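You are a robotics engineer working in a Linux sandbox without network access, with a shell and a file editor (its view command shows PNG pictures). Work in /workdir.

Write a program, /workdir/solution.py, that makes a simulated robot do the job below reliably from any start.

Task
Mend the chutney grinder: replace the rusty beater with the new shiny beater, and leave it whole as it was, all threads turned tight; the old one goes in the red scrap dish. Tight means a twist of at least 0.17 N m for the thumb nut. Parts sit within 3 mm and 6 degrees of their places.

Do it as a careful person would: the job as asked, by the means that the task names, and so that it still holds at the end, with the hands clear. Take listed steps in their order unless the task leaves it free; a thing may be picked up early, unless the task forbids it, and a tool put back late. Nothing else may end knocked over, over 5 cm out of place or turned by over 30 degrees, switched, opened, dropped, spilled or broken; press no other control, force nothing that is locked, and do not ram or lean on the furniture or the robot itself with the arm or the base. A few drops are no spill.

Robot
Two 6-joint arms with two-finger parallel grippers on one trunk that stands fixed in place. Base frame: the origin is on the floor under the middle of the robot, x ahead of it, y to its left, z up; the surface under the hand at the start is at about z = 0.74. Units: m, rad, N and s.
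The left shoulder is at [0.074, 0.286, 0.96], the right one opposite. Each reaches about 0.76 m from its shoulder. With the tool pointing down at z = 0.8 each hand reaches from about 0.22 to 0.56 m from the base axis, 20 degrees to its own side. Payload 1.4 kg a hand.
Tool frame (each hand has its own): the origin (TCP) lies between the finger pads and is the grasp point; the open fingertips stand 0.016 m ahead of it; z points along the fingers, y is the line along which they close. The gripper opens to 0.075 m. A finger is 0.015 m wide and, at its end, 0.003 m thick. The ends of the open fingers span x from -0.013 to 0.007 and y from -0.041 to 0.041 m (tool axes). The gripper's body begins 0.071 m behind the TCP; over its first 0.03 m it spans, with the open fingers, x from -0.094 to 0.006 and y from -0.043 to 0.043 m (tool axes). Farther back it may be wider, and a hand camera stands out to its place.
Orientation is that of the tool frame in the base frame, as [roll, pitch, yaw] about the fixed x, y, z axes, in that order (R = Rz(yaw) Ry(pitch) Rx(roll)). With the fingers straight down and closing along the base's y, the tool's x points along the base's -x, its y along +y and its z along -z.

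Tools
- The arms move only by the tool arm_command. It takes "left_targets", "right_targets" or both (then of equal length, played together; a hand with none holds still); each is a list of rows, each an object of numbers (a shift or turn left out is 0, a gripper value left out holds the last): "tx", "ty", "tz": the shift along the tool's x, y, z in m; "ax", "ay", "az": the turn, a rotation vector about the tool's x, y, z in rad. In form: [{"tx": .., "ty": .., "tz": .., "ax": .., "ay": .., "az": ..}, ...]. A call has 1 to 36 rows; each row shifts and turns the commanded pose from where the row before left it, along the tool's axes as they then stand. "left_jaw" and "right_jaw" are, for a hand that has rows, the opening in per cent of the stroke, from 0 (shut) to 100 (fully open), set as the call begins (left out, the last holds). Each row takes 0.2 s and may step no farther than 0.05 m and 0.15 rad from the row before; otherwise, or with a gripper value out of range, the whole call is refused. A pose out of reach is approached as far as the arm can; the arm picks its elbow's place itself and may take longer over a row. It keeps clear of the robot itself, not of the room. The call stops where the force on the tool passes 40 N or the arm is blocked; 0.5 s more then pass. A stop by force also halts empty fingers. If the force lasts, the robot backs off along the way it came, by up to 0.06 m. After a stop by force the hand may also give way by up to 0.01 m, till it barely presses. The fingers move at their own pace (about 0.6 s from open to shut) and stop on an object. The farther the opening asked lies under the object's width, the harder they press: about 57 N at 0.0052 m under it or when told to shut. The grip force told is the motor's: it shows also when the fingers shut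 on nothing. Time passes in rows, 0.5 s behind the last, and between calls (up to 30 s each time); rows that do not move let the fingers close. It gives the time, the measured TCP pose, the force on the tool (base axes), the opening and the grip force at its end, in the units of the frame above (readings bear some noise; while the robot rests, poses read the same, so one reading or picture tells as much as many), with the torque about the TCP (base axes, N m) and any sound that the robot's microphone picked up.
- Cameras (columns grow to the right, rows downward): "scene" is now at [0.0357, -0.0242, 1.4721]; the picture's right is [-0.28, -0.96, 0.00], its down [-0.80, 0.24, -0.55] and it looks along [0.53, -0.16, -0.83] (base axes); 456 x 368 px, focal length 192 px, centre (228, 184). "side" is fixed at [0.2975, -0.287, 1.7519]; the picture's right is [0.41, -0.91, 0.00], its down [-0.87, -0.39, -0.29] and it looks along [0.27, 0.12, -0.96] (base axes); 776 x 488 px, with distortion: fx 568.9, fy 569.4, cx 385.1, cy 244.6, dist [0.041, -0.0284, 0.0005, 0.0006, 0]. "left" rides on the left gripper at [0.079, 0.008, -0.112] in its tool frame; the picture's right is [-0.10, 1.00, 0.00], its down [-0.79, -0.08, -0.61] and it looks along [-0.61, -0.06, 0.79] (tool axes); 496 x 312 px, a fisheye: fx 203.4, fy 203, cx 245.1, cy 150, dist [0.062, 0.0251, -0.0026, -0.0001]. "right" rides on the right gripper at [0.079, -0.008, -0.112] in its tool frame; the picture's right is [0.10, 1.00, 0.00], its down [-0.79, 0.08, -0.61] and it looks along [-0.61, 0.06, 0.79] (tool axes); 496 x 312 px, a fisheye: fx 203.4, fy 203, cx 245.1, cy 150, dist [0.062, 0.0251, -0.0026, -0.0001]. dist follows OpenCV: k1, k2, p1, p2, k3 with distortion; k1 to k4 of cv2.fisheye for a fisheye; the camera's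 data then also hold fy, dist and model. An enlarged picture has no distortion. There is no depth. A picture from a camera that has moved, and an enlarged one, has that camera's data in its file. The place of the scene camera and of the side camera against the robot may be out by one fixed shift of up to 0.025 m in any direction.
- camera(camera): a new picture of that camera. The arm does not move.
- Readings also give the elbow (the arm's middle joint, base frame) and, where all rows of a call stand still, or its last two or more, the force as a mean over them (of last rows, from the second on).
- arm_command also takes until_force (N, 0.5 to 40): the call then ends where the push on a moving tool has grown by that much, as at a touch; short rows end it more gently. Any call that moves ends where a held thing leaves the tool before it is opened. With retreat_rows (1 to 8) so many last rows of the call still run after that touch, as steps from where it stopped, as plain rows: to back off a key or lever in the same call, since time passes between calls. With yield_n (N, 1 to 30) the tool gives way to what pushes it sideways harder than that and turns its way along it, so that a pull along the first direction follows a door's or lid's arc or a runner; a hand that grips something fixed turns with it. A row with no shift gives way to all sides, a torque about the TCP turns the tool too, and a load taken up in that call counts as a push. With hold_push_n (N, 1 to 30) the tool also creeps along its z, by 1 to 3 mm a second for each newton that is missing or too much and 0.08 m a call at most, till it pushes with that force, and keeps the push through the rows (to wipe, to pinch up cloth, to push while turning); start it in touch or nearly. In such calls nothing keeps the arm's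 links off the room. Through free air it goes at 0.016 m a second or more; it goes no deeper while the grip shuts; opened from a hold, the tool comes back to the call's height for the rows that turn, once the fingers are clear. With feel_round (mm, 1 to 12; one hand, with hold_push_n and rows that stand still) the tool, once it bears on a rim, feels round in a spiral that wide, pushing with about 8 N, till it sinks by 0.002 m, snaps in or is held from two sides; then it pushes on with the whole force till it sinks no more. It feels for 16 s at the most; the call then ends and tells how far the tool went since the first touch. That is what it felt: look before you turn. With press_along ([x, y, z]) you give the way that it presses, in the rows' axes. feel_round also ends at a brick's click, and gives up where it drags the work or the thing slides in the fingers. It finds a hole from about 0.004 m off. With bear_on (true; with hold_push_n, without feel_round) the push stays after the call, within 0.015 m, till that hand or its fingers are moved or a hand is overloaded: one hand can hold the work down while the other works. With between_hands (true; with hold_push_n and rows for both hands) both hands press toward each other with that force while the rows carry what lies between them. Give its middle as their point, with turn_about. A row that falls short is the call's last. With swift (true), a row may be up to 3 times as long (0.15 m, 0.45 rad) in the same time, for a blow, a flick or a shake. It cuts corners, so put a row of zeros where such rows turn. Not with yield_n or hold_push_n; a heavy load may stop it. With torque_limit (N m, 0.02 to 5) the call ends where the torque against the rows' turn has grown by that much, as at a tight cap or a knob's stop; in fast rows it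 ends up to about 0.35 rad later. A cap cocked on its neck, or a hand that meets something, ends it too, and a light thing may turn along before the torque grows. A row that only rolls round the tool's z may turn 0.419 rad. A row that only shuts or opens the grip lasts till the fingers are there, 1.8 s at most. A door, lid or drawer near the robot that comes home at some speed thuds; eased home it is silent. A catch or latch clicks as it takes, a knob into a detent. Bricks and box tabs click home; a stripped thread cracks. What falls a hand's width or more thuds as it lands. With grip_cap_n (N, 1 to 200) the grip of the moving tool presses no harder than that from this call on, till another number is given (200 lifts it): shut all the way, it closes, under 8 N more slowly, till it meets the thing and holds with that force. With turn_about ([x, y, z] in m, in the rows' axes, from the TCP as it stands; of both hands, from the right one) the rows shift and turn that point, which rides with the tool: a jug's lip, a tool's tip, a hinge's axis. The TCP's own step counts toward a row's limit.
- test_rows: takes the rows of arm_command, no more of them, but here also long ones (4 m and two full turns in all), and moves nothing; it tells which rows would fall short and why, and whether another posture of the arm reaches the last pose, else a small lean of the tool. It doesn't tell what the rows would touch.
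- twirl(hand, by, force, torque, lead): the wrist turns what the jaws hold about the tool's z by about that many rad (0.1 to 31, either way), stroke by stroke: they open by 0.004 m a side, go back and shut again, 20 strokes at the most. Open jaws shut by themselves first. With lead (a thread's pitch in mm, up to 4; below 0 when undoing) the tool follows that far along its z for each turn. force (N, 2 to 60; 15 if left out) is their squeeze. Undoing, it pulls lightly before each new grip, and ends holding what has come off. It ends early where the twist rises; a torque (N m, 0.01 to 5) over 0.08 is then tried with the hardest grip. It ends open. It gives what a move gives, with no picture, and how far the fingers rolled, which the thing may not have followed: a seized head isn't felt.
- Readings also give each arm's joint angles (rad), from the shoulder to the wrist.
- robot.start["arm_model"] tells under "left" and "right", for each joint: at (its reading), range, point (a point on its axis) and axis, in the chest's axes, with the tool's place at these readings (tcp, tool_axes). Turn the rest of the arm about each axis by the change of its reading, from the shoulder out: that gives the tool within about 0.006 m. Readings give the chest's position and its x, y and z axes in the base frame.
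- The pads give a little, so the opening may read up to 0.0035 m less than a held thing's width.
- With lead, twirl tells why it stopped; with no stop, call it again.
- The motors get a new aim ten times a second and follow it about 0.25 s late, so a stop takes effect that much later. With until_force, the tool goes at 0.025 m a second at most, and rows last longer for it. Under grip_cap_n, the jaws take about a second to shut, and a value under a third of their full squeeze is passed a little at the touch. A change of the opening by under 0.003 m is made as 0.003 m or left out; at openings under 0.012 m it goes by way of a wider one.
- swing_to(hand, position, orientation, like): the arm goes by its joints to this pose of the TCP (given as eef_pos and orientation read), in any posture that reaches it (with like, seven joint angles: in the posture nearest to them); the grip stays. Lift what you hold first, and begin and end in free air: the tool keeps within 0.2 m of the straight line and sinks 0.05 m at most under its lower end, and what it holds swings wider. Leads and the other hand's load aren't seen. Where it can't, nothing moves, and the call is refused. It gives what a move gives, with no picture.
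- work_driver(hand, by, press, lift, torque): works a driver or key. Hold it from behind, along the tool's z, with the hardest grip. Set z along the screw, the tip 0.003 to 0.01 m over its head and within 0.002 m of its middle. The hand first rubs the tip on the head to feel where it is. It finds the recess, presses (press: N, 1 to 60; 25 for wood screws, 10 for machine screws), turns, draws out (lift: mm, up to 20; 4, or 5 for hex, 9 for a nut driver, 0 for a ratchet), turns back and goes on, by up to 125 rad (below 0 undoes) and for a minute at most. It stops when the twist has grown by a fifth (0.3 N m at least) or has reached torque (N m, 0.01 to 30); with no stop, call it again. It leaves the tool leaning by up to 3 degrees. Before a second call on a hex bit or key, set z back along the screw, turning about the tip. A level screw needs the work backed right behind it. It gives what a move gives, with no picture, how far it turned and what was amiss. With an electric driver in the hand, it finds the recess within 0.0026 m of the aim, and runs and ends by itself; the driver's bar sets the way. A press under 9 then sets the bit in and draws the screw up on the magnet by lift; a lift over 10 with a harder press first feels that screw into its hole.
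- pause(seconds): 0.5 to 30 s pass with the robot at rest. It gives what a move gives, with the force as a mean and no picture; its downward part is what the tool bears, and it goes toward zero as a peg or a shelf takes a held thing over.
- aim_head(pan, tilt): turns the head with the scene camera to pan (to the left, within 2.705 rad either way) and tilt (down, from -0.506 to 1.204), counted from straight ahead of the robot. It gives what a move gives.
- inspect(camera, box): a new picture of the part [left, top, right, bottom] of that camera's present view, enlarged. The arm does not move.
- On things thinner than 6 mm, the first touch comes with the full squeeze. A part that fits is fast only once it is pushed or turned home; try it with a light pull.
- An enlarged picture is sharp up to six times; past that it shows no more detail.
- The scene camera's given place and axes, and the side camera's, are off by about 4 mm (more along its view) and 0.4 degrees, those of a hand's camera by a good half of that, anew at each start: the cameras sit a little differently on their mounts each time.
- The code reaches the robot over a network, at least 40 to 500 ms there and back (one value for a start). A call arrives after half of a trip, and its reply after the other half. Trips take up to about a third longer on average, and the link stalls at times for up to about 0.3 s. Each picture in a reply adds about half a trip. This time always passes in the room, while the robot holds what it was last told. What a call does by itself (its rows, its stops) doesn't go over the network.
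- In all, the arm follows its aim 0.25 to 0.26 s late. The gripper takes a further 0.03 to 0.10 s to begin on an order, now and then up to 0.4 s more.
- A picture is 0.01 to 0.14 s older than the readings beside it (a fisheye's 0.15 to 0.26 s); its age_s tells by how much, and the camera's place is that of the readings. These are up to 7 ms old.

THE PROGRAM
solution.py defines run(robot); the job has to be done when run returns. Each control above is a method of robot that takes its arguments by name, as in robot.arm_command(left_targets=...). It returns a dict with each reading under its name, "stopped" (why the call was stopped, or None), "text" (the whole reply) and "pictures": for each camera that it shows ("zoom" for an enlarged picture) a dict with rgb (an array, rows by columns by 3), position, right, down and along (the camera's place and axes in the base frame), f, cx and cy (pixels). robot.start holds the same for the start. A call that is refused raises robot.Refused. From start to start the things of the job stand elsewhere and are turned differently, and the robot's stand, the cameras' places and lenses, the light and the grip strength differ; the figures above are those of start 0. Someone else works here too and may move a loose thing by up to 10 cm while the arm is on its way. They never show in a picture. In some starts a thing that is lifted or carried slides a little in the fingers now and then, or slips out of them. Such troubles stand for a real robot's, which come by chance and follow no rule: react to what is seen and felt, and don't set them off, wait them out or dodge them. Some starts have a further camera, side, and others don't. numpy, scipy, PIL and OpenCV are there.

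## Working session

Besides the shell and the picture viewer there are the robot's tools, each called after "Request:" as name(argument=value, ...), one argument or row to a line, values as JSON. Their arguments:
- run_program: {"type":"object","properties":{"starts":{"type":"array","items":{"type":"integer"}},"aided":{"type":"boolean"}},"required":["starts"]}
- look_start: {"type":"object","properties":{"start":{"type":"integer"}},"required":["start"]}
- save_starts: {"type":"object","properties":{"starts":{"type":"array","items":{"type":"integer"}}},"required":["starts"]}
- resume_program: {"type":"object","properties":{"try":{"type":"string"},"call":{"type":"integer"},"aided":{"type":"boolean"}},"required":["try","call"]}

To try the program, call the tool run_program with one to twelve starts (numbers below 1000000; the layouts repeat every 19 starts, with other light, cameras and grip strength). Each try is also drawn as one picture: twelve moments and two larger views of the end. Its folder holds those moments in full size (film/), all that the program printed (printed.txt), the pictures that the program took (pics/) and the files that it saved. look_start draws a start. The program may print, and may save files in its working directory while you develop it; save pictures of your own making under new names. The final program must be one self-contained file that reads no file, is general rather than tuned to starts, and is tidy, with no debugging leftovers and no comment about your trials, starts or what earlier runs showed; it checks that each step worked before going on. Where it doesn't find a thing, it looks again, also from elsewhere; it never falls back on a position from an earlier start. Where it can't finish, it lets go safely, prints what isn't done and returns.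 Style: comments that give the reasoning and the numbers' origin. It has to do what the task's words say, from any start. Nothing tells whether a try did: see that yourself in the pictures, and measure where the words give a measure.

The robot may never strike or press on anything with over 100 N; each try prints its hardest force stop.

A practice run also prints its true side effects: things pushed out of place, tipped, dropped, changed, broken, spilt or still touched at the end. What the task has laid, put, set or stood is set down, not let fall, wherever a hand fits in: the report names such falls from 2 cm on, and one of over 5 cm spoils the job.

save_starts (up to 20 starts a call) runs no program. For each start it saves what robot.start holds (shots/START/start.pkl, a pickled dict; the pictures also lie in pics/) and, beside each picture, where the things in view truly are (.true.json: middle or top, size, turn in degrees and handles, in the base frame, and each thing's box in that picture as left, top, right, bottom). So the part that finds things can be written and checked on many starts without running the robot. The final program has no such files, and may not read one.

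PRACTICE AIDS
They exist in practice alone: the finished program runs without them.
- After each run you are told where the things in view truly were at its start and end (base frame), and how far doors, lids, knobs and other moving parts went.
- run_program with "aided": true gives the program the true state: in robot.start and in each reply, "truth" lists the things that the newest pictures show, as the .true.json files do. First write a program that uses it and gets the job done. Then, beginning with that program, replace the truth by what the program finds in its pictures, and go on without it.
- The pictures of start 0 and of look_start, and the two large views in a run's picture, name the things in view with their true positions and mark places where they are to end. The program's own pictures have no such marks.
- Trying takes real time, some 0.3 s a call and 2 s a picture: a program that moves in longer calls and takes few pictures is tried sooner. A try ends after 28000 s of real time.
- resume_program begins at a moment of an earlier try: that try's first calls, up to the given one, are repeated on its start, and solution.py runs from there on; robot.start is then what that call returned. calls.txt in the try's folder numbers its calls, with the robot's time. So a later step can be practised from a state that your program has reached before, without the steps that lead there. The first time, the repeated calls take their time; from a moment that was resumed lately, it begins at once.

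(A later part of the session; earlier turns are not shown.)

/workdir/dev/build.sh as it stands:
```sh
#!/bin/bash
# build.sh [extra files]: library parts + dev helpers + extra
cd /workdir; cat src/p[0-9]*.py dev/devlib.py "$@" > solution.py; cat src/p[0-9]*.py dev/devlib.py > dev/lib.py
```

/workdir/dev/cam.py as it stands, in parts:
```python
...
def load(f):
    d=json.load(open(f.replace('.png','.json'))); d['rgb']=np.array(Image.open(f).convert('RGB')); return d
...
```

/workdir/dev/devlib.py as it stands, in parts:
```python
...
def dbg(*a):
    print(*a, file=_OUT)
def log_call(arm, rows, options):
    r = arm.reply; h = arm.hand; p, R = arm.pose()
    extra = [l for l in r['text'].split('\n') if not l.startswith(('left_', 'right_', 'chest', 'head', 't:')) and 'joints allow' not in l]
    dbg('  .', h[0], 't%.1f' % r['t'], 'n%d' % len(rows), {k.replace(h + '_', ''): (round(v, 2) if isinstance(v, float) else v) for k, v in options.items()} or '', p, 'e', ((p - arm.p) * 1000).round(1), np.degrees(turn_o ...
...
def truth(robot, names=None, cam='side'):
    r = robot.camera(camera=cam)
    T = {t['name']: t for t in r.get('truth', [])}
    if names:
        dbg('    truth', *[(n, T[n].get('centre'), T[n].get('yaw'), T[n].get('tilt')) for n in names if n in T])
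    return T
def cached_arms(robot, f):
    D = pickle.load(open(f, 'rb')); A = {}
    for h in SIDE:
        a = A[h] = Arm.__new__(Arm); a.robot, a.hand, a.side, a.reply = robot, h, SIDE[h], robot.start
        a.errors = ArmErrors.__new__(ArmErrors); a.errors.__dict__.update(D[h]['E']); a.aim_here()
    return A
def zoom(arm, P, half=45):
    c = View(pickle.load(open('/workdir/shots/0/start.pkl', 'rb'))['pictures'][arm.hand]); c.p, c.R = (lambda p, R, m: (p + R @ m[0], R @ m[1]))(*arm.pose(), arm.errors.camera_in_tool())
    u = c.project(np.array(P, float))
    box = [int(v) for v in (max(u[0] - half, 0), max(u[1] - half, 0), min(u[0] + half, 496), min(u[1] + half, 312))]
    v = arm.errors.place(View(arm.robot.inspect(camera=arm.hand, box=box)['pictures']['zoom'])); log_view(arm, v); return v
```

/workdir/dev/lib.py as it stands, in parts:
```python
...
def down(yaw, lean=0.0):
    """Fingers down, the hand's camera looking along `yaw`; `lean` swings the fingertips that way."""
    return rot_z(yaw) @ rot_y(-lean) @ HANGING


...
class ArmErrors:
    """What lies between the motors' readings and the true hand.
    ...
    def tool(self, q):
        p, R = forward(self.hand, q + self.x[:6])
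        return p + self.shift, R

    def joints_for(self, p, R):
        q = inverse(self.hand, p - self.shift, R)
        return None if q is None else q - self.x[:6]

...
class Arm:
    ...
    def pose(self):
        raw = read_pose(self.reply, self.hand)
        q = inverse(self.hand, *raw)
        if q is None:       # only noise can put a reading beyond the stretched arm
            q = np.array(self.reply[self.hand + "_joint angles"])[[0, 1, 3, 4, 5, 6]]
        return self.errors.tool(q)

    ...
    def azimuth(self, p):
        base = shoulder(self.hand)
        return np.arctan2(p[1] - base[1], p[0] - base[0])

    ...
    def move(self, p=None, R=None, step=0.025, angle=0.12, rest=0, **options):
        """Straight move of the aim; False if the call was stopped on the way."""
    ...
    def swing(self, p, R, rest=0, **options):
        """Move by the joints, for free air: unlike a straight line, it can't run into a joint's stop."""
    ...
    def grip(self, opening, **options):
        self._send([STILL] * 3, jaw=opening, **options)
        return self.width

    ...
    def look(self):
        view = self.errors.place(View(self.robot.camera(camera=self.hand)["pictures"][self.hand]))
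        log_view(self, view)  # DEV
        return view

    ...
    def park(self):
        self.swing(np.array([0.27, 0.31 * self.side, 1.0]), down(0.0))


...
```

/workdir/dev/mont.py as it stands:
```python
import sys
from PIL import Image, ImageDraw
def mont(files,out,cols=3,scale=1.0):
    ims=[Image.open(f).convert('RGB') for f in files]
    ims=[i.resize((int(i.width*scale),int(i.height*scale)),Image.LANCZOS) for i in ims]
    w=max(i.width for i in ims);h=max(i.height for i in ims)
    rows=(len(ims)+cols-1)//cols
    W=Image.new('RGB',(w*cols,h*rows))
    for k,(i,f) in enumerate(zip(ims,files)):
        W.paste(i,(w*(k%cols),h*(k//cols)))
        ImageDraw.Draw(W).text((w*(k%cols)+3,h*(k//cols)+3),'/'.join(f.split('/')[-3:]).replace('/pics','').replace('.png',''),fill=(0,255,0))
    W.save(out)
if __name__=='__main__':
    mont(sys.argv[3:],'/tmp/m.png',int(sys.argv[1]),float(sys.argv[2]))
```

View /tmp/m.png

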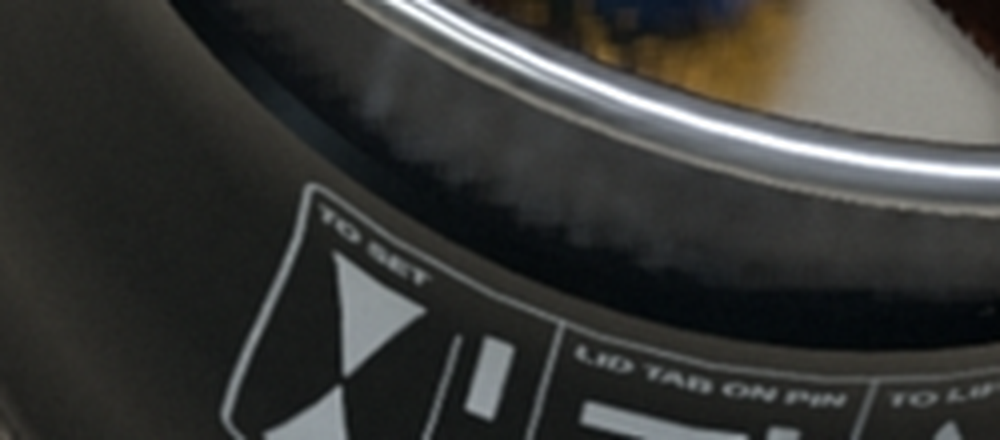

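```bash
cd /workdir && tail -2 runs/011_start4/calls.txt; cat > dev/e6.py <<'EOF'
def run(robot):
    A=cached_arms(robot,'/workdir/runs/008_start4/cal.pkl');L,R=A['left'],A['right']
    J=np.array([0.4945,0.0645,0]);N=('thumb nut',)
    az=L.azimuth(J);z=0.836;tot=0.7
    for k in range(22):
        L.grip(0.034)
        L.move(J+[0,0,z],down(az+0.4))
        L.grip(0)
        L.move(J+[0,0,z+0.0005],down(az+1.9));tot+=1.5
        T=truth(robot,None,cam='left');n=T['thumb nut'];dbg('   turned',round(tot/2/np.pi,2),n['centre'],n['yaw'],n['tilt'])
        L.move(J+[0,0,z+0.005],rest=2)
        T=truth(robot,None,cam='left');n2=T['thumb nut'];dbg('   pulled',n2['centre'],T['chutney jar']['centre'],T['chutney jar']['tilt'])
        if n2['centre'][2]-T['chutney jar']['centre'][2]-(n['centre'][2]-0.796)>0.0025: break
        L.move(J+[0,0,z]);z=0.836+n['centre'][2]-0.827
    L.move(J+[0,0,0.86],step=0.01);zoom(L,J+[0,0,0.83],40)
    L.move(J+[0,0,0.89]);zoom(L,J+[0,0,0.82],30);L.look()
EOF
dev/build.sh dev/e6.py
cat > dev/o.sh <<'EOF'
#!/bin/bash
# o.sh [grep pattern]: out.txt of the last run
cd /workdir; d=$(ls -d runs/* | tail -1); echo $d; if [ -n "$1" ]; then grep -E "$1" $d/out.txt | cut -c1-${2:-200}; else cut -c1-200 $d/out.txt; fi; tail -1 $d/calls.txt
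EOF
chmod +x dev/o.sh
```

```text
86 74.8 s camera
87 75.0 s inspect
```

Request:
resume_program(
  try="011_start4",
  call=86,
  aided=true,
)

```text
start 4: the program crashed; ended at 101 s after 17 calls; force stops 1, the hardest at 40 N; side effects: chutney jar is still touched; picture: runs/012_start4/film.png
truly, at the start (base frame, m): chutney jar middle [0.486, 0.043, 0.795], turned -110.0 degrees; shiny beater middle [0.602, -0.151, 0.749], turned 86.0 degrees; thumb nut middle [0.494, 0.064, 0.827], turned -110.0 degrees; chutney jar lid middle [0.488, 0.048, 0.864], turned -110.0 degrees; rusty beater middle [0.494, 0.064, 0.799], turned -110.0 degrees; scrap dish top [0.714, -0.282, 0.744], turned 40.0 degrees; pressing disc middle [0.328, 0.362, 0.769], turned -90.0 degrees; pierced cup middle [0.423, 0.362, 0.773], turned -90.0 degrees; red gift box right inner wall middle [0.393, 0.568, 0.741], turned to 0.0 degrees (shut 90.0, open 0.0); filter lid middle [0.323, 0.262, 0.753], turned -90.0 degrees; red gift box right wall top middle [0.393, 0.605, 0.741], turned to 0.0 degrees (shut 90.0, open 0.0); red gift box right front ear middle [0.304, 0.655, 0.741], turned to -0.0 degrees (shut 90.0, open 0.0); brass tray middle [0.398, -0.333, 0.748], turned -90.0 degrees; filter pot middle [0.423, 0.257, 0.775], turned -90.0 degrees; red gift box right outer wall middle [0.393, 0.642, 0.741], turned to -0.0 degrees (shut 90.0, open 0.0); red gift box right back ear middle [0.482, 0.655, 0.741], turned to 0.0 degrees (shut 90.0, open 0.0)
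truly, at the end (base frame, m): chutney jar middle [0.485, 0.044, 0.797], turned -110.0 degrees; shiny beater middle [0.602, -0.151, 0.749], turned 86.0 degrees; sealing collar middle [0.493, 0.067, 0.814], turned -113.0 degrees; thumb nut middle [0.493, 0.067, 0.829], turned 78.0 degrees; chutney jar lid middle [0.337, 0.023, 0.76], turned -110.0 degrees; rusty beater middle [0.493, 0.067, 0.8], turned -112.0 degrees; scrap dish top [0.714, -0.282, 0.744], turned 40.0 degrees; filter pot middle [0.423, 0.257, 0.775], turned -90.0 degrees; leaflet middle [0.776, 0.035, 0.889], turned -91.0 degrees; filter lid middle [0.323, 0.262, 0.753], turned -90.0 degrees; napkin middle [0.632, 0.313, 0.758], its own corners [[0.551, 0.354, 0.741], [0.606, 0.26, 0.741], [0.758, 0.276, 0.741], [0.608, 0.364, 0.747]], 20% lying open; pierced cup middle [0.423, 0.362, 0.773], turned -90.0 degrees; brass tray middle [0.398, -0.333, 0.748], turned -90.0 degrees; pressing disc middle [0.328, 0.362, 0.769], turned -90.0 degrees; red scrap dish middle [0.714, -0.282, 0.751], turned 40.0 degrees
truly, parts that move: red gift box right inner wall turns from 90 (shut) to 0 (open) degrees: 0 at the start, 0 to 0 on the way, 0 at the end; red gift box right wall top turns from 90 (shut) to 0 (open) degrees: 0 at the start, 0 to 0 on the way, 0 at the end; red gift box right front ear turns from 90 (shut) to 0 (open) degrees: -0 at the start, -0 to -0 on the way, -0 at the end; red gift box right outer wall turns from 90 (shut) to 0 (open) degrees: -0 at the start, -0 to -0 on the way, -0 at the end; red gift box right back ear turns from 90 (shut) to 0 (open) degrees: 0 at the start, 0 to 0 on the way, 0 at the end
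Traceback (most recent call last):
  File "solution.py", line 576, in run
    L.move(J+[0,0,z],down(az+0.4))
    ~~~~~~^^^^^^^^^^^^^^^^^^^^^^^^
  File "solution.py", line 471, in move
    path = [self._joints(*between(start, goal, (i + 1) / n)) for i in range(n)]
            ~~~~~~~~~~~~^^^^^^^^^^^^^^^^^^^^^^^^^^^^^^^^^^^^
  File "solution.py", line 463, in _joints
    raise Failed(f"the {self.hand} hand can't reach {np.round(p, 3)}")
<run_path>.Failed: the left hand can't reach [0.494 0.064 0.855]
```

```bash
cd /workdir && dev/o.sh
```

```text
runs/012_start4
  . l t76.3 n3 {'jaw': 45.33} [0.4939 0.0655 0.836 ] e [0.2 0.7 0. ] [ 0.1 -0.   0.1] F [ 6.  -2.9 -0.7] T [-0.01  0.02 -0.06] w 0.0337 g 0.2 
  . l t79.4 n12  [0.5051 0.0579 0.8399] e [10.6 -6.6  3.9] [-2.1 -2.3  1.1] F [-5.5  1.9 -0.1] T [-0.05 -0.2   0.02] w 0.0337 g 0.0 
  . l t80.9 n3 {'jaw': 0.0} [0.4962 0.0618 0.8303] e [ 1.7 -2.7 -5.7] [-0.7 -0.   1. ] F [ 6.1 -4.4 -5. ] T [-0.12 -0.02  0.06] w 0.0224 g 51.7 
  . l t84.2 n13  [0.4941 0.0635 0.833 ] e [-0.4 -1.  -3.5] [-0.4  0.2 -0.4] F [ 6.8 -3.9 -7.3] T [-0.11 -0.25 -0.07] w 0.0224 g 52.1 
   turned 0.35 [0.494, 0.07, 0.836] 4.0 2
  . l t85.7 n3  [0.4943 0.0644 0.8357] e [-0.2 -0.1 -5.3] [-0.   0.3 -0.3] F [-1.5 -1.8 -9.8] T [-0.14 -0.37 -0.05] w 0.0224 g 51.7 
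   pulled [0.495, 0.071, 0.838] [0.488, 0.05, 0.806] 2
  . l t86.8 n1  [0.4941 0.0641 0.8343] e [-0.4 -0.4 -1.7] [ 0.   0.3 -0.3] F [ 1.7 -2.3 -5.6] T [-0.12 -0.16 -0.03] w 0.0224 g 51.8 
  . l t88.2 n3 {'jaw': 45.33} [0.496  0.0647 0.8354] e [ 1.5  0.2 -0.6] [-0.1  0.1 -0.2] F [-0.5 -0.3 -2. ] T [-0.02  0.04 -0.02] w 0.0343 g 0.0 
  . l t91.5 n13  [0.5277 0.0497 0.8506] e [ 33.2 -14.8   5.6] [-4.1 -7.8  0.9] F [-8.5  4.2  5.9] T [-0.42 -1.54  0.25] w 0.0343 g 0.7 
  . l t93.2 n3 {'jaw': 0.0} [0.5134 0.0523 0.8241] e [ 18.9 -12.2 -20.9] [-2.3 -3.9  0.8] F [-19.    7.6   9.3] T [-0.02 -0.06 -0.06] w 0.0205 g 52.0 ['stops so far: 1, the hardest at 40 N', 'stopped 
  . l t96.4 n13  [0.496  0.0798 0.8407] e [ 1.5 15.3 -4.8] [ 4.8 -1.2 -3.6] F [ 8.7 -3.9 -8.3] T [ 0.55 -0.28 -0.53] w 0.0201 g 51.9 ['stops so far: 1, the hardest at 40 N']
   turned 0.59 [0.496, 0.074, 0.846] 74.0 2
  . l t97.9 n3  [0.4975 0.077  0.8424] e [ 3.  12.5 -7.6] [ 4.  -1.6 -2.9] F [  2.8  -0.7 -13.1] T [ 0.57 -0.54 -0.41] w 0.0201 g 51.9 ['stops so far: 1, the hardest at 40 N']
   pulled [0.495, 0.074, 0.845] [0.489, 0.052, 0.812] 2
  . l t99.0 n1  [0.4966 0.0768 0.8405] e [ 2.1 12.3 -4.5] [ 3.9 -1.4 -2.7] F [  1.6   0.3 -10.3] T [ 0.45 -0.39 -0.38] w 0.0201 g 51.8 ['stops so far: 1, the hardest at 40 N']
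  . l t100.4 n3 {'jaw': 45.33} [0.4976 0.065  0.8471] e [3.1 0.5 2.1] [-0.1 -1.  -0.4] F [ 1.4 -1.1 -3.8] T [ 0.06  0.01 -0.04] w 0.034 g 0.0 ['stops so far: 1, the hardest at 40 N']
103 100.4 s arm_command
```

```bash
cd /workdir && ls runs/012_start4/film runs/012_start4; tail -18 runs/012_start4/calls.txt | tr '\n' ';'; python3 - <<'EOF'
import sys; sys.path.insert(0,'dev')
from lib import *
D=pickle.load(open('runs/008_start4/cal.pkl','rb'))
e=ArmErrors.__new__(ArmErrors); e.__dict__.update(D['left']['E']); print(np.degrees(e.x[:6]))
J=np.array([0.4945,0.0645,0.845]);az=np.arctan2(J[1]-0.3,J[0]-0.06)
for r in (0.4,0.8,1.1,1.5,1.9): print(r,e.joints_for(J,down(az+r)))
EOF
python3 dev/mont.py 3 0.6 $(ls runs/012_start4/film/* | tail -8 | head -6)
```

```text
runs/012_start4:
calls.txt
film
film.png
out.txt
pics
printed.txt
solution.py

runs/012_start4/film:
00_33s.png
01_39s.png
02_44s.png
03_50s.png
04_55s.png
05_60s.png
06_71s.png
07_76s.png
08_84s.png
09_92s.png
10_97s.png
11_101s.png
86 74.8 s camera;87 76.3 s arm_command;88 79.4 s arm_command;89 80.9 s arm_command;90 84.2 s arm_command;91 84.3 s camera;92 85.7 s arm_command;93 85.8 s camera;94 86.8 s arm_command;95 88.2 s arm_command;96 91.5 s arm_command;97 93.2 s arm_command;98 96.4 s arm_command;99 96.6 s camera;100 97.9 s arm_command;101 98.0 s camera;102 99.0 s arm_command;103 100.4 s arm_command;[-0.      0.795  -0.4005  4.0941  0.1835 -3.4498]
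0.4 [0.4595 1.2271 0.4161 1.4201 1.5676 0.4231]
0.8 [0.4306 1.1064 0.6543 1.3026 1.5676 0.7941]
1.1 [0.4139 1.0246 0.8115 1.2271 1.5676 1.0775]
1.5 [0.4014 0.9239 1.0006 1.1388 1.5676 1.465 ]
1.9 [0.4027 0.8358 1.1614 1.0661 1.5676 1.8662]
```

View /tmp/m.png

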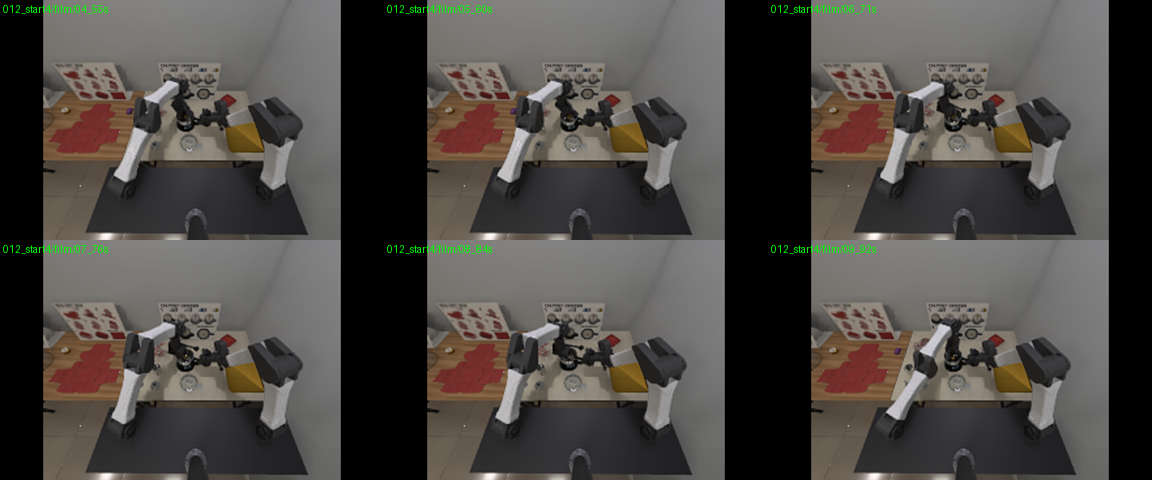

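```bash
cd /workdir && cat > dev/e6.py <<'EOF'
def run(robot):
    A=cached_arms(robot,'/workdir/runs/008_start4/cal.pkl');L,R=A['left'],A['right']
    J=np.array([0.4945,0.0645,0]);N=('thumb nut',)
    az=L.azimuth(J);z=0.845
    L.grip(0.04)
    L.move(J+[0,0,z],down(az+1.8))
    for r in (1.5,1.2,0.9,0.7,0.55,0.4,0.4,0.7,1.2):
        L.move(J+[0,0,z],down(az+r),rest=2)
        q=np.array(L.reply['left_joint angles'])[[0,1,3,4,5,6]]
        dbg('   q',q,'want',L.errors.joints_for(L.p,L.R),'diff',q-L.errors.joints_for(L.p,L.R))
    dbg(L.reply['text'])
EOF
dev/build.sh dev/e6.py
```

```text
(no output)
```

Request:
resume_program(
  try="011_start4",
  call=86,
  aided=true,
)

```text
start 4: the program ran to its end; ended at 93 s after 11 calls; force stops 1, the hardest at 40 N; side effects: chutney jar is still touched; picture: runs/013_start4/film.png
truly, at the start (base frame, m): chutney jar middle [0.486, 0.043, 0.795], turned -110.0 degrees; shiny beater middle [0.602, -0.151, 0.749], turned 86.0 degrees; thumb nut middle [0.494, 0.064, 0.827], turned -110.0 degrees; chutney jar lid middle [0.488, 0.048, 0.864], turned -110.0 degrees; rusty beater middle [0.494, 0.064, 0.799], turned -110.0 degrees; scrap dish top [0.714, -0.282, 0.744], turned 40.0 degrees; pressing disc middle [0.328, 0.362, 0.769], turned -90.0 degrees; pierced cup middle [0.423, 0.362, 0.773], turned -90.0 degrees; red gift box right inner wall middle [0.393, 0.568, 0.741], turned to 0.0 degrees (shut 90.0, open 0.0); filter lid middle [0.323, 0.262, 0.753], turned -90.0 degrees; red gift box right wall top middle [0.393, 0.605, 0.741], turned to 0.0 degrees (shut 90.0, open 0.0); red gift box right front ear middle [0.304, 0.655, 0.741], turned to -0.0 degrees (shut 90.0, open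 0.0); brass tray middle [0.398, -0.333, 0.748], turned -90.0 degrees; filter pot middle [0.423, 0.257, 0.775], turned -90.0 degrees; red gift box right outer wall middle [0.393, 0.642, 0.741], turned to -0.0 degrees (shut 90.0, open 0.0); red gift box right back ear middle [0.482, 0.655, 0.741], turned to 0.0 degrees (shut 90.0, open 0.0)
truly, at the end (base frame, m): chutney jar middle [0.487, 0.043, 0.795], turned -111.0 degrees; shiny beater middle [0.602, -0.151, 0.749], turned 86.0 degrees; sealing collar middle [0.495, 0.065, 0.813], turned -111.0 degrees; thumb nut middle [0.495, 0.065, 0.827], turned -70.0 degrees; chutney jar lid middle [0.337, 0.023, 0.76], turned -110.0 degrees; rusty beater middle [0.495, 0.065, 0.799], turned -111.0 degrees; scrap dish top [0.714, -0.282, 0.744], turned 40.0 degrees; filter pot middle [0.423, 0.257, 0.775], turned -90.0 degrees; leaflet middle [0.776, 0.035, 0.889], turned -91.0 degrees; filter lid middle [0.323, 0.262, 0.753], turned -90.0 degrees; napkin middle [0.632, 0.313, 0.758], its own corners [[0.551, 0.354, 0.741], [0.606, 0.26, 0.741], [0.758, 0.276, 0.741], [0.608, 0.364, 0.747]], 20% lying open; pierced cup middle [0.423, 0.362, 0.773], turned -90.0 degrees; brass tray middle [0.398, -0.333, 0.748], turned -90.0 degrees; pressing disc middle [0.328, 0.362, 0.769], turned -90.0 degrees; red scrap dish middle [0.714, -0.282, 0.751], turned 40.0 degrees
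truly, parts that move: red gift box right inner wall turns from 90 (shut) to 0 (open) degrees: 0 at the start, 0 to 0 on the way, 0 at the end; red gift box right wall top turns from 90 (shut) to 0 (open) degrees: 0 at the start, 0 to 0 on the way, 0 at the end; red gift box right front ear turns from 90 (shut) to 0 (open) degrees: -0 at the start, -0 to -0 on the way, -0 at the end; red gift box right outer wall turns from 90 (shut) to 0 (open) degrees: -0 at the start, -0 to -0 on the way, -0 at the end; red gift box right back ear turns from 90 (shut) to 0 (open) degrees: 0 at the start, 0 to 0 on the way, 0 at the end
```

```bash
cd /workdir && dev/o.sh . 400
```

```text
runs/013_start4
  . l t76.3 n3 {'jaw': 53.33} [0.494  0.0654 0.8362] e [0.2 0.7 0.1] [ 0.1 -0.   0.1] F [ 5.8 -2.9 -0.5] T [-0.01  0.03 -0.04] w 0.0396 g 0.1 
  . l t77.2 n1  [0.4961 0.0646 0.845 ] e [1.6 0.1 0. ] [-0.1 -0.4  0.1] F [ 6.6 -3.6 -0.8] T [-0.04  0.03 -0.04] w 0.0396 g 0.0 
  . l t78.9 n5  [0.4968 0.065  0.8477] e [2.3 0.5 2.7] [-0.2 -0.4  0.7] F [-3.2  1.4  0.1] T [ 0.02 -0.02 -0.03] w 0.0396 g 0.0 
   q [0.398 0.918 1.002 1.134 1.567 1.475] want [0.4014 0.9239 1.0006 1.1388 1.5676 1.465 ] diff [-0.0034 -0.0059  0.0014 -0.0048 -0.0006  0.01  ]
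  . l t80.5 n5  [0.4979 0.0659 0.8473] e [3.4 1.4 2.3] [-0.2 -0.8  0.8] F [-6.5  3.7 -0.6] T [-0.07  0.    0.02] w 0.0396 g 0.0 
   q [0.405 0.99  0.869 1.192 1.571 1.183] want [0.4097 0.9985 0.8611 1.2037 1.5676 1.1732] diff [-0.0047 -0.0085  0.0079 -0.0117  0.0034  0.0098]
  . l t82.2 n5  [0.4975 0.0643 0.8472] e [ 3.  -0.2  2.2] [-0.1 -0.5  0.6] F [-7.1  3.3 -0.4] T [-0.01  0.   -0.02] w 0.0396 g 0.1 
   q [0.422 1.082 0.689 1.283 1.571 0.897] want [0.4245 1.0786 0.7081 1.2766 1.5676 0.888 ] diff [-0.0025  0.0034 -0.0191  0.0064  0.0034  0.009 ]
  . l t83.7 n4  [0.4979 0.0647 0.8472] e [3.4 0.2 2.2] [-0.2 -0.7  0.8] F [-7.2  3.4 -0.4] T [-0.01 -0.04  0.05] w 0.0396 g 0.1 
   q [0.435 1.138 0.583 1.332 1.571 0.71 ] want [0.4372 1.1348 0.5988 1.3296 1.5676 0.7008] diff [-0.0022  0.0032 -0.0158  0.0024  0.0034  0.0092]
  . l t85.1 n4  [0.5014 0.0631 0.8438] e [ 6.9 -1.4 -1.2] [-0.8 -1.2  0.9] F [ 2.3 -0.6 -0.6] T [-0.11 -0.17  0.02] w 0.0396 g 0.1 
   q [0.443 1.187 0.497 1.353 1.566 0.571] want [0.448  1.1791 0.5118 1.3724 1.5676 0.5615] diff [-0.005   0.0079 -0.0148 -0.0194 -0.0016  0.0095]
  . l t87.2 n4  [0.5131 0.0517 0.823 ] e [ 18.6 -12.8 -22. ] [-2.2 -3.9  1.1] F [-24.8   9.8   3.6] T [-0.02 -0.07 -0.02] w 0.0396 g 0.0 ['stops so far: 1, the hardest at 40 N', 'stopped in row 4 (left hand): the force on the tool passed its limit at 40 N (the readings are from after the stop); the commanded pose is now the measured one']
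   q [0.463 1.241 0.466 1.278 1.566 0.447] want [0.4631 1.2409 0.4668 1.2777 1.5643 0.4459] diff [-0.0001  0.0001 -0.0008  0.0003  0.0017  0.0011]
  . l t88.6 n4  [0.5113 0.056  0.8462] e [16.8 -8.5  1.2] [-2.4 -4.2  0.5] F [-0.6  0.2 -2.3] T [-0.23 -0.41  0.02] w 0.0396 g 0.1 ['stops so far: 1, the hardest at 40 N']
   q [0.457 1.206 0.443 1.33  1.564 0.429] want [0.4595 1.2271 0.4161 1.4201 1.5676 0.4231] diff [-0.0025 -0.0211  0.0269 -0.0901 -0.0036  0.0059]
  . l t90.4 n5  [0.4952 0.0644 0.848 ] e [ 0.7 -0.1  3. ] [-0.3 -0.5 -0.4] F [ 7.6 -4.2  0.2] T [ 0.02  0.06 -0.02] w 0.0396 g 0.0 ['stops so far: 1, the hardest at 40 N']
   q [0.436 1.119 0.618 1.316 1.564 0.693] want [0.4372 1.1348 0.5988 1.3296 1.5676 0.7008] diff [-0.0012 -0.0158  0.0192 -0.0136 -0.0036 -0.0078]
  . l t92.5 n7  [0.4961 0.0635 0.8472] e [ 1.6 -1.   2.2] [-0.3 -0.6 -0.5] F [ 7.2 -3.3  0.2] T [-0.02  0.06 -0.03] w 0.0396 g 0.1 ['stops so far: 1, the hardest at 40 N']
   q [0.41  0.995 0.857 1.199 1.566 1.166] want [0.4097 0.9985 0.8611 1.2037 1.5676 1.1732] diff [ 0.0003 -0.0035 -0.0041 -0.0047 -0.0016 -0.0072]
t: 92.5
left_eef_pos: [0.4999, 0.0639, 0.8524]
left_orientation: [-3.058, 0.032, -2.386]
left_ft_force: [6.6, -4.6, 0.8]
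left_mean force: [7.19, -3.3, 0.16]
left_torque: [-0.02, 0.06, -0.03]
left_width: 0.0396
left_grip_force: 0.1
left_joint angles: [0.41, 0.995, 0.0, 0.857, 1.199, 1.566, 1.166]
left_elbow: [0.281, 0.204, 1.1041]
right_eef_pos: [0.4632, -0.0317, 0.8219]
right_orientation: [-3.028, 1.051, -1.807]
right_ft_force: [-0.3, -0.7, 0.1]
right_mean force: [-0.29, 0.01, 0.25]
right_torque: [-0.09, 0.06, -0.03]
right_width: 0.0211
right_grip_force: 51.9
right_joint angles: [0.408, 0.586, 0.0, 2.082, -0.415, 0.901, -0.532]
right_elbow: [0.2121, -0.2341, 1.18]
left joints allow a turn about the tool's z of: [0.873, -0.873]
chest position: [0.0, -0.0001, 0.9602]
chest axes: [[1.0, 0.0, 0.0], [0.0, 1.0, 0.0], [0.0, 0.0, 1.0]]
head pan, tilt: [0.009, 0.984]
stops so far: 1, the hardest at 40 N
97 92.5 s arm_command
```

```bash
cd /workdir && cat > dev/e6.py <<'EOF'
def run(robot):
    A=cached_arms(robot,'/workdir/runs/008_start4/cal.pkl');L,R=A['left'],A['right']
    L.park();R.park()
    for a in (L,R):
      dbg(a.hand,a.errors.x[:6])
      for roll in (0.0,0.5,1.5):
        for q4 in (1.25,1.35,1.45,1.52):
            q=np.array([0.1,0.5,1.1,q4,np.pi/2,roll])
            a.swing(*a.errors.tool(q),rest=1)
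            got=np.array(a.reply[a.hand+'_joint angles'])[[0,1,3,4,5,6]]
            dbg('   q',got,'diff',got-q,a.torque)
      a.park()
EOF
dev/build.sh dev/e6.py
```

```text
(no output)
```

Request:
run_program(
  starts=[4],
  aided=true,
)

```text
start 4: the program ran to its end; ended at 43 s after 28 calls; force stops 0; side effects: none; picture: runs/014_start4/film.png
truly, at the start (base frame, m): chutney jar middle [0.486, 0.043, 0.795], turned -110.0 degrees; shiny beater middle [0.602, -0.151, 0.749], turned 86.0 degrees; thumb nut middle [0.494, 0.064, 0.827], turned -110.0 degrees; chutney jar lid middle [0.488, 0.048, 0.864], turned -110.0 degrees; rusty beater middle [0.494, 0.064, 0.799], turned -110.0 degrees; scrap dish top [0.714, -0.282, 0.744], turned 40.0 degrees; pressing disc middle [0.328, 0.362, 0.769], turned -90.0 degrees; pierced cup middle [0.423, 0.362, 0.773], turned -90.0 degrees; red gift box right inner wall middle [0.393, 0.568, 0.741], turned to 0.0 degrees (shut 90.0, open 0.0); filter lid middle [0.323, 0.262, 0.753], turned -90.0 degrees; red gift box right wall top middle [0.393, 0.605, 0.741], turned to 0.0 degrees (shut 90.0, open 0.0); red gift box right front ear middle [0.304, 0.655, 0.741], turned to -0.0 degrees (shut 90.0, open 0.0); brass tray middle [0.398, -0.333, 0.748], turned -90.0 degrees; filter pot middle [0.423, 0.257, 0.775], turned -90.0 degrees; red gift box right outer wall middle [0.393, 0.642, 0.741], turned to -0.0 degrees (shut 90.0, open 0.0); red gift box right back ear middle [0.482, 0.655, 0.741], turned to 0.0 degrees (shut 90.0, open 0.0)
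truly, at the end (base frame, m): chutney jar middle [0.486, 0.043, 0.795], turned -110.0 degrees; shiny beater middle [0.602, -0.151, 0.749], turned 86.0 degrees; thumb nut middle [0.494, 0.064, 0.827], turned -110.0 degrees; chutney jar lid middle [0.488, 0.048, 0.864], turned -110.0 degrees; rusty beater middle [0.494, 0.064, 0.799], turned -110.0 degrees; scrap dish top [0.714, -0.282, 0.744], turned 40.0 degrees; pressing disc middle [0.328, 0.362, 0.769], turned -90.0 degrees; filter lid middle [0.323, 0.262, 0.753], turned -90.0 degrees; pierced cup middle [0.423, 0.362, 0.773], turned -90.0 degrees; filter pot middle [0.423, 0.257, 0.775], turned -90.0 degrees; brass tray middle [0.398, -0.333, 0.748], turned -90.0 degrees; red gift box right inner wall middle [0.393, 0.568, 0.741], turned to 0.0 degrees (shut 90.0, open 0.0); red gift box right wall top middle [0.393, 0.605, 0.741], turned to 0.0 degrees (shut 90.0, open 0.0); red gift box right front ear middle [0.304, 0.655, 0.741], turned to -0.0 degrees (shut 90.0, open 0.0); red gift box right outer wall middle [0.393, 0.642, 0.741], turned to -0.0 degrees (shut 90.0, open 0.0); napkin middle [0.632, 0.313, 0.758], its own corners [[0.551, 0.354, 0.741], [0.606, 0.26, 0.741], [0.758, 0.276, 0.741], [0.608, 0.364, 0.747]], 20% lying open
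truly, parts that move: red gift box right inner wall turns from 90 (shut) to 0 (open) degrees: 0 at the start, 0 to 0 on the way, 0 at the end; red gift box right wall top turns from 90 (shut) to 0 (open) degrees: 0 at the start, 0 to 0 on the way, 0 at the end; red gift box right front ear turns from 90 (shut) to 0 (open) degrees: -0 at the start, -0 to -0 on the way, -0 at the end; red gift box right outer wall turns from 90 (shut) to 0 (open) degrees: -0 at the start, -0 to -0 on the way, -0 at the end; red gift box right back ear turns from 90 (shut) to 0 (open) degrees: 0 at the start, 0 to 0 on the way, 0 at the end
```

```bash
cd /workdir && dev/o.sh "^   q|^left|^right|stopped"
```

```text
runs/014_start4
left [-0.      0.0139 -0.007   0.0715  0.0032 -0.0602]
   q [ 0.099  0.506  1.086  1.257  1.567 -0.003] diff [-0.001   0.006  -0.014   0.007  -0.0038 -0.003 ] [-0.01 -0.02 -0.02]
   q [ 0.099  0.504  1.096  1.346  1.567 -0.002] diff [-0.001   0.004  -0.004  -0.004  -0.0038 -0.002 ] [-0.02 -0.05 -0.01]
   q [ 0.099  0.503  1.1    1.445  1.569 -0.002] diff [-0.001   0.003   0.     -0.005  -0.0018 -0.002 ] [-0.07  0.    0.  ]
   q [0.099 0.501 1.1   1.492 1.571 0.   ] diff [-0.001   0.001   0.     -0.028   0.0002  0.    ] [-0.03 -0.13 -0.04]
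   q [0.099 0.503 1.103 1.248 1.571 0.494] diff [-0.001   0.003   0.003  -0.002   0.0002 -0.006 ] [0.04 0.02 0.01]
   q [0.103 0.494 1.114 1.339 1.571 0.503] diff [ 0.003  -0.006   0.014  -0.011   0.0002  0.003 ] [ 0.04  0.02 -0.01]
   q [0.103 0.503 1.103 1.445 1.571 0.501] diff [ 0.003   0.003   0.003  -0.005   0.0002  0.001 ] [0.02 0.03 0.01]
   q [0.103 0.503 1.1   1.491 1.573 0.501] diff [ 0.003   0.003   0.     -0.029   0.0022  0.001 ] [-0.01 -0.16 -0.03]
   q [0.099 0.504 1.094 1.257 1.571 1.492] diff [-0.001   0.004  -0.006   0.007   0.0002 -0.008 ] [-0.01  0.04 -0.02]
   q [0.101 0.497 1.11  1.342 1.571 1.497] diff [ 0.001  -0.003   0.01   -0.008   0.0002 -0.003 ] [-0.02  0.03  0.  ]
   q [0.098 0.497 1.1   1.449 1.571 1.497] diff [-0.002  -0.003   0.     -0.001   0.0002 -0.003 ] [ 0.   -0.05  0.03]
   q [0.099 0.499 1.103 1.491 1.571 1.499] diff [-0.001  -0.001   0.003  -0.029   0.0002 -0.001 ] [ 0.02 -0.13 -0.01]
right [ 0.      0.016  -0.004  -0.0079 -0.0042  0.0762]
   q [ 0.101  0.503  1.093  1.26   1.573 -0.005] diff [ 0.001   0.003  -0.007   0.01    0.0022 -0.005 ] [0.04 0.01 0.06]
   q [0.101 0.504 1.084 1.36  1.573 0.   ] diff [ 0.001   0.004  -0.016   0.01    0.0022  0.    ] [-0.02 -0.03 -0.03]
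   q [0.098 0.506 1.086 1.452 1.571 0.   ] diff [-0.002   0.006  -0.014   0.002   0.0002  0.    ] [-0.03  0.01 -0.03]
   q [ 0.099  0.504  1.093  1.52   1.571 -0.002] diff [-0.001   0.004  -0.007   0.      0.0002 -0.002 ] [ 0.04 -0.04  0.  ]
   q [0.098 0.501 1.096 1.258 1.569 0.492] diff [-0.002   0.001  -0.004   0.008  -0.0018 -0.008 ] [-0.02  0.    0.03]
   q [0.099 0.499 1.103 1.344 1.571 0.497] diff [-0.001  -0.001   0.003  -0.006   0.0002 -0.003 ] [ 0.01 -0.02 -0.01]
   q [0.101 0.497 1.107 1.44  1.571 0.496] diff [ 0.001  -0.003   0.007  -0.01    0.0002 -0.004 ] [-0.01 -0.03 -0.04]
   q [0.101 0.503 1.094 1.524 1.571 0.499] diff [ 0.001   0.003  -0.006   0.004   0.0002 -0.001 ] [-0.02  0.01  0.04]
   q [0.099 0.497 1.108 1.25  1.571 1.489] diff [-0.001  -0.003   0.008   0.      0.0002 -0.011 ] [-0.03  0.02  0.  ]
   q [0.101 0.499 1.1   1.353 1.573 1.494] diff [ 0.001  -0.001   0.      0.003   0.0022 -0.006 ] [ 0.01 -0.01  0.09]
   q [0.099 0.497 1.107 1.447 1.571 1.496] diff [-0.001  -0.003   0.007  -0.003   0.0002 -0.004 ] [0.03 0.01 0.05]
   q [0.098 0.499 1.101 1.517 1.573 1.496] diff [-0.002  -0.001   0.001  -0.003   0.0022 -0.004 ] [-0.01 -0.01 -0.02]
28 42.9 s arm_command
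```

```bash
cd /workdir && cat > dev/e6.py <<'EOF'
def run(robot):
    A=cached_arms(robot,'/workdir/runs/008_start4/cal.pkl');L,R=A['left'],A['right']
    J=np.array([0.4945,0.0645,0]);N=('thumb nut',)
    az=L.azimuth(J);z=0.852
    L.grip(0.04)
    L.move(J+[0,0,z],down(az+1.8))
    for r in (0.8,0.7,0.6,0.55,0.5):
        L.move(J+[0,0,z],down(az+r),rest=2);R.reply=L.reply;log_call(R,[],{})
        q=np.array(L.reply['left_joint angles'])[[0,1,3,4,5,6]]
        dbg('   q',q,'want',L.errors.joints_for(L.p,L.R),'diff',q-L.errors.joints_for(L.p,L.R))
    robot.inspect(camera='side',box=[200,150,480,400])
    robot.inspect(camera='scene',box=[150,100,290,230])
    R.look()
EOF
dev/build.sh dev/e6.py
```

```text
(no output)
```

Request:
resume_program(
  try="011_start4",
  call=86,
  aided=true,
)

```text
start 4: the program ran to its end; ended at 86 s after 10 calls; force stops 1, the hardest at 40 N; side effects: chutney jar is still touched; picture: runs/015_start4/film.png
truly, at the start (base frame, m): chutney jar middle [0.486, 0.043, 0.795], turned -110.0 degrees; shiny beater middle [0.602, -0.151, 0.749], turned 86.0 degrees; thumb nut middle [0.494, 0.064, 0.827], turned -110.0 degrees; chutney jar lid middle [0.488, 0.048, 0.864], turned -110.0 degrees; rusty beater middle [0.494, 0.064, 0.799], turned -110.0 degrees; scrap dish top [0.714, -0.282, 0.744], turned 40.0 degrees; pressing disc middle [0.328, 0.362, 0.769], turned -90.0 degrees; pierced cup middle [0.423, 0.362, 0.773], turned -90.0 degrees; red gift box right inner wall middle [0.393, 0.568, 0.741], turned to 0.0 degrees (shut 90.0, open 0.0); filter lid middle [0.323, 0.262, 0.753], turned -90.0 degrees; red gift box right wall top middle [0.393, 0.605, 0.741], turned to 0.0 degrees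 (shut 90.0, open 0.0); red gift box right front ear middle [0.304, 0.655, 0.741], turned to -0.0 degrees (shut 90.0, open 0.0); brass tray middle [0.398, -0.333, 0.748], turned -90.0 degrees; filter pot middle [0.423, 0.257, 0.775], turned -90.0 degrees; red gift box right outer wall middle [0.393, 0.642, 0.741], turned to -0.0 degrees (shut 90.0, open 0.0); red gift box right back ear middle [0.482, 0.655, 0.741], turned to 0.0 degrees (shut 90.0, open 0.0)
truly, at the end (base frame, m): chutney jar middle [0.485, 0.044, 0.796], turned -110.0 degrees; shiny beater middle [0.602, -0.151, 0.749], turned 86.0 degrees; sealing collar middle [0.493, 0.066, 0.813], turned -110.0 degrees; thumb nut middle [0.493, 0.066, 0.827], turned -69.0 degrees; chutney jar lid middle [0.337, 0.023, 0.76], turned -110.0 degrees; rusty beater middle [0.493, 0.066, 0.799], turned -110.0 degrees; scrap dish top [0.714, -0.282, 0.744], turned 40.0 degrees; filter pot middle [0.423, 0.257, 0.775], turned -90.0 degrees; leaflet middle [0.776, 0.035, 0.889], turned -91.0 degrees; napkin middle [0.632, 0.313, 0.758], its own corners [[0.551, 0.354, 0.741], [0.606, 0.26, 0.741], [0.758, 0.276, 0.741], [0.608, 0.364, 0.747]], 20% lying open; filter lid middle [0.323, 0.262, 0.753], turned -90.0 degrees; brass tray middle [0.398, -0.333, 0.748], turned -90.0 degrees; pierced cup middle [0.423, 0.362, 0.773], turned -90.0 degrees; pressing disc middle [0.328, 0.362, 0.769], turned -90.0 degrees; red scrap dish middle [0.714, -0.282, 0.751], turned 40.0 degrees
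truly, parts that move: red gift box right inner wall turns from 90 (shut) to 0 (open) degrees: 0 at the start, 0 to 0 on the way, 0 at the end; red gift box right wall top turns from 90 (shut) to 0 (open) degrees: 0 at the start, 0 to 0 on the way, 0 at the end; red gift box right front ear turns from 90 (shut) to 0 (open) degrees: -0 at the start, -0 to -0 on the way, -0 at the end; red gift box right outer wall turns from 90 (shut) to 0 (open) degrees: -0 at the start, -0 to -0 on the way, -0 at the end; red gift box right back ear turns from 90 (shut) to 0 (open) degrees: 0 at the start, 0 to 0 on the way, 0 at the end
```

```bash
cd /workdir && dev/o.sh . 250; python3 dev/mont.py 3 0.9 $(ls runs/015_start4/pics/*.png | tail -3)
```

```text
runs/015_start4
  . l t76.3 n3 {'jaw': 53.33} [0.494  0.0654 0.8362] e [0.2 0.7 0.1] [ 0.1 -0.   0.1] F [ 5.8 -2.9 -0.5] T [-0.01  0.03 -0.04] w 0.0396 g 0.1 
  . l t77.2 n1  [0.4963 0.0652 0.8522] e [1.8 0.7 0.2] [-0.1 -0.1  0.1] F [-3.6  0.8 -1.2] T [-0.03  0.   -0.06] w 0.0396 g 0.0 
  . l t80.1 n11  [0.4955 0.0653 0.852 ] e [1.  0.8 0. ] [0.1 0.  0.7] F [ 0.5  0.1 -0. ] T [ 0.02  0.02 -0.03] w 0.0396 g 0.0 
  . r t80.1 n0  [ 0.4586 -0.0339  0.822 ] e [-0.   0.  -0.1] [ 0.1  0.2 -0.1] F [0.6 0.5 0.6] T [ 0.    0.24 -0.03] w 0.0211 g 52.1 
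   q [0.428 1.114 0.613 1.337 1.569 0.803] want [0.4306 1.1105 0.6184 1.3343 1.5676 0.7941] diff [-0.0026  0.0035 -0.0054  0.0027  0.0014  0.0089]
  . l t81.4 n3  [0.4973 0.0648 0.8539] e [2.8 0.3 1.9] [-0.1 -0.6  0.8] F [-6.6  3.9 -0.6] T [-0.06  0.    0.03] w 0.0396 g 0.0 
  . r t81.4 n0  [ 0.4585 -0.0339  0.822 ] e [-0.1  0.  -0.1] [ 0.1  0.2 -0.1] F [0.6 0.6 0.7] T [-0.08  0.23 -0.05] w 0.0211 g 52.3 
   q [0.435 1.14  0.553 1.36  1.569 0.71 ] want [0.4372 1.142  0.5569 1.3643 1.5676 0.7008] diff [-0.0022 -0.002  -0.0039 -0.0043  0.0014  0.0092]
  . l t82.7 n3  [0.5124 0.0582 0.8526] e [17.9 -6.3  0.6] [-1.8 -4.1  0.6] F [-7.3  3.6 -1.1] T [-0.2  -0.4  -0.02] w 0.0396 g 0.1 
  . r t82.7 n0  [ 0.4585 -0.0339  0.822 ] e [-0.1  0.  -0.1] [ 0.1  0.2 -0.1] F [0.8 0.6 1.2] T [-0.11  0.23 -0.02] w 0.0211 g 52.1 
   q [0.44  1.182 0.466 1.337 1.569 0.616] want [0.4443 1.1758 0.4902 1.3972 1.5676 0.6078] diff [-0.0043  0.0062 -0.0242 -0.0602  0.0014  0.0082]
  . l t83.9 n3  [0.5165 0.0556 0.8522] e [22.  -8.9  0.2] [-2.3 -5.2  0.6] F [-4.2  2.1 -1.9] T [-0.27 -0.54  0.05] w 0.0396 g 0.1 
  . r t83.9 n0  [ 0.4585 -0.0339  0.822 ] e [-0.1  0.  -0.1] [ 0.1  0.2 -0.1] F [0.1 0.6 0.9] T [-0.07  0.2  -0.06] w 0.0211 g 52.4 
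   q [0.445 1.194 0.445 1.326 1.571 0.569] want [0.448  1.1943 0.4535 1.4155 1.5676 0.5615] diff [-0.003  -0.0003 -0.0085 -0.0895  0.0034  0.0075]
  . l t85.2 n3  [0.5263 0.051  0.8454] e [ 31.8 -13.5  -6.6] [-3.4 -7.2  1. ] F [-25.4  12.9  -6.8] T [-0.05 -0.07  0.  ] w 0.0396 g 0.1 ['stops so far: 1, the hardest at 40 N', 'stopped in row 3 (left hand): the force on the tool passed its limit at
  . r t85.2 n0  [ 0.4588 -0.0339  0.8222] e [0.2 0.  0.1] [ 0.1  0.2 -0.3] F [1.3 0.8 0.3] T [ 0.18 -0.1  -0.02] w 0.0211 g 52.2 ['stops so far: 1, the hardest at 40 N', 'stopped in row 3 (left hand): the force on the tool passed its limit at 40 N (t
   q [0.447 1.216 0.424 1.285 1.569 0.529] want [0.4481 1.2121 0.4319 1.2802 1.57   0.5283] diff [-0.0011  0.0039 -0.0079  0.0048 -0.001   0.0007]
  view 1 
96 85.8 s camera
```

View /tmp/m.png

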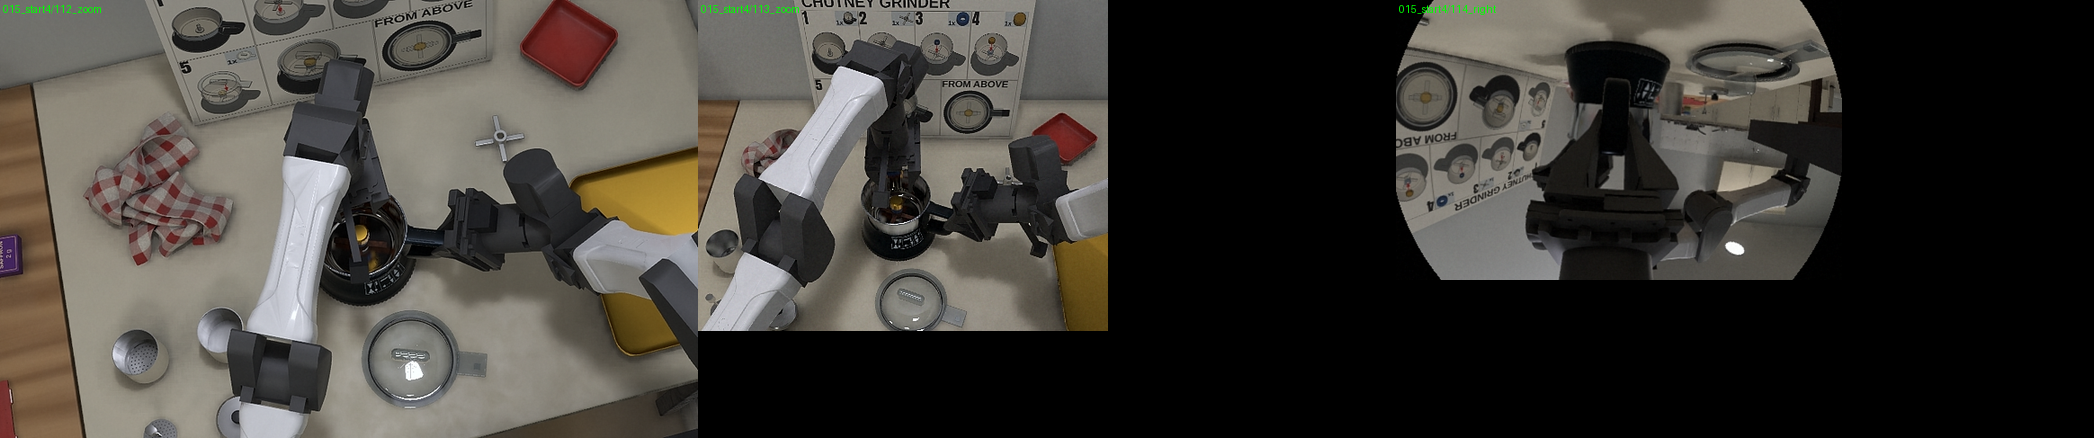

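```bash
cd /workdir && cat > dev/e6.py <<'EOF'
def run(robot):
    A=cached_arms(robot,'/workdir/runs/008_start4/cal.pkl');L,R=A['left'],A['right']
    L.park();R.park()
    for a in (L,R):
      dbg(a.hand,a.errors.x[:6])
      for q2,q4,roll in ((0.95,1.38,0.6),(1.15,1.0,0.0),(1.2,0.7,0.0)):
        for q3 in (0.7,0.6,0.5,0.45,0.4,0.35,0.6):
            q=np.array([0.1*(a is L)-0.05*(a is R),q2,q3,q4,np.pi/2,roll])
            if a.errors.tool(q)[0][2]<0.86 or a.errors.tool(q)[0][0]>0.72: continue
            a.swing(*a.errors.tool(q),rest=1)
            got=np.array(a.reply[a.hand+'_joint angles'])[[0,1,3,4,5,6]]
            dbg('   q',q,'diff',got-q,a.torque,a.force,a.pose()[0],bool(a.reply['stopped']))
        a.park()
EOF
dev/build.sh dev/e6.py
```

```text
(no output)
```

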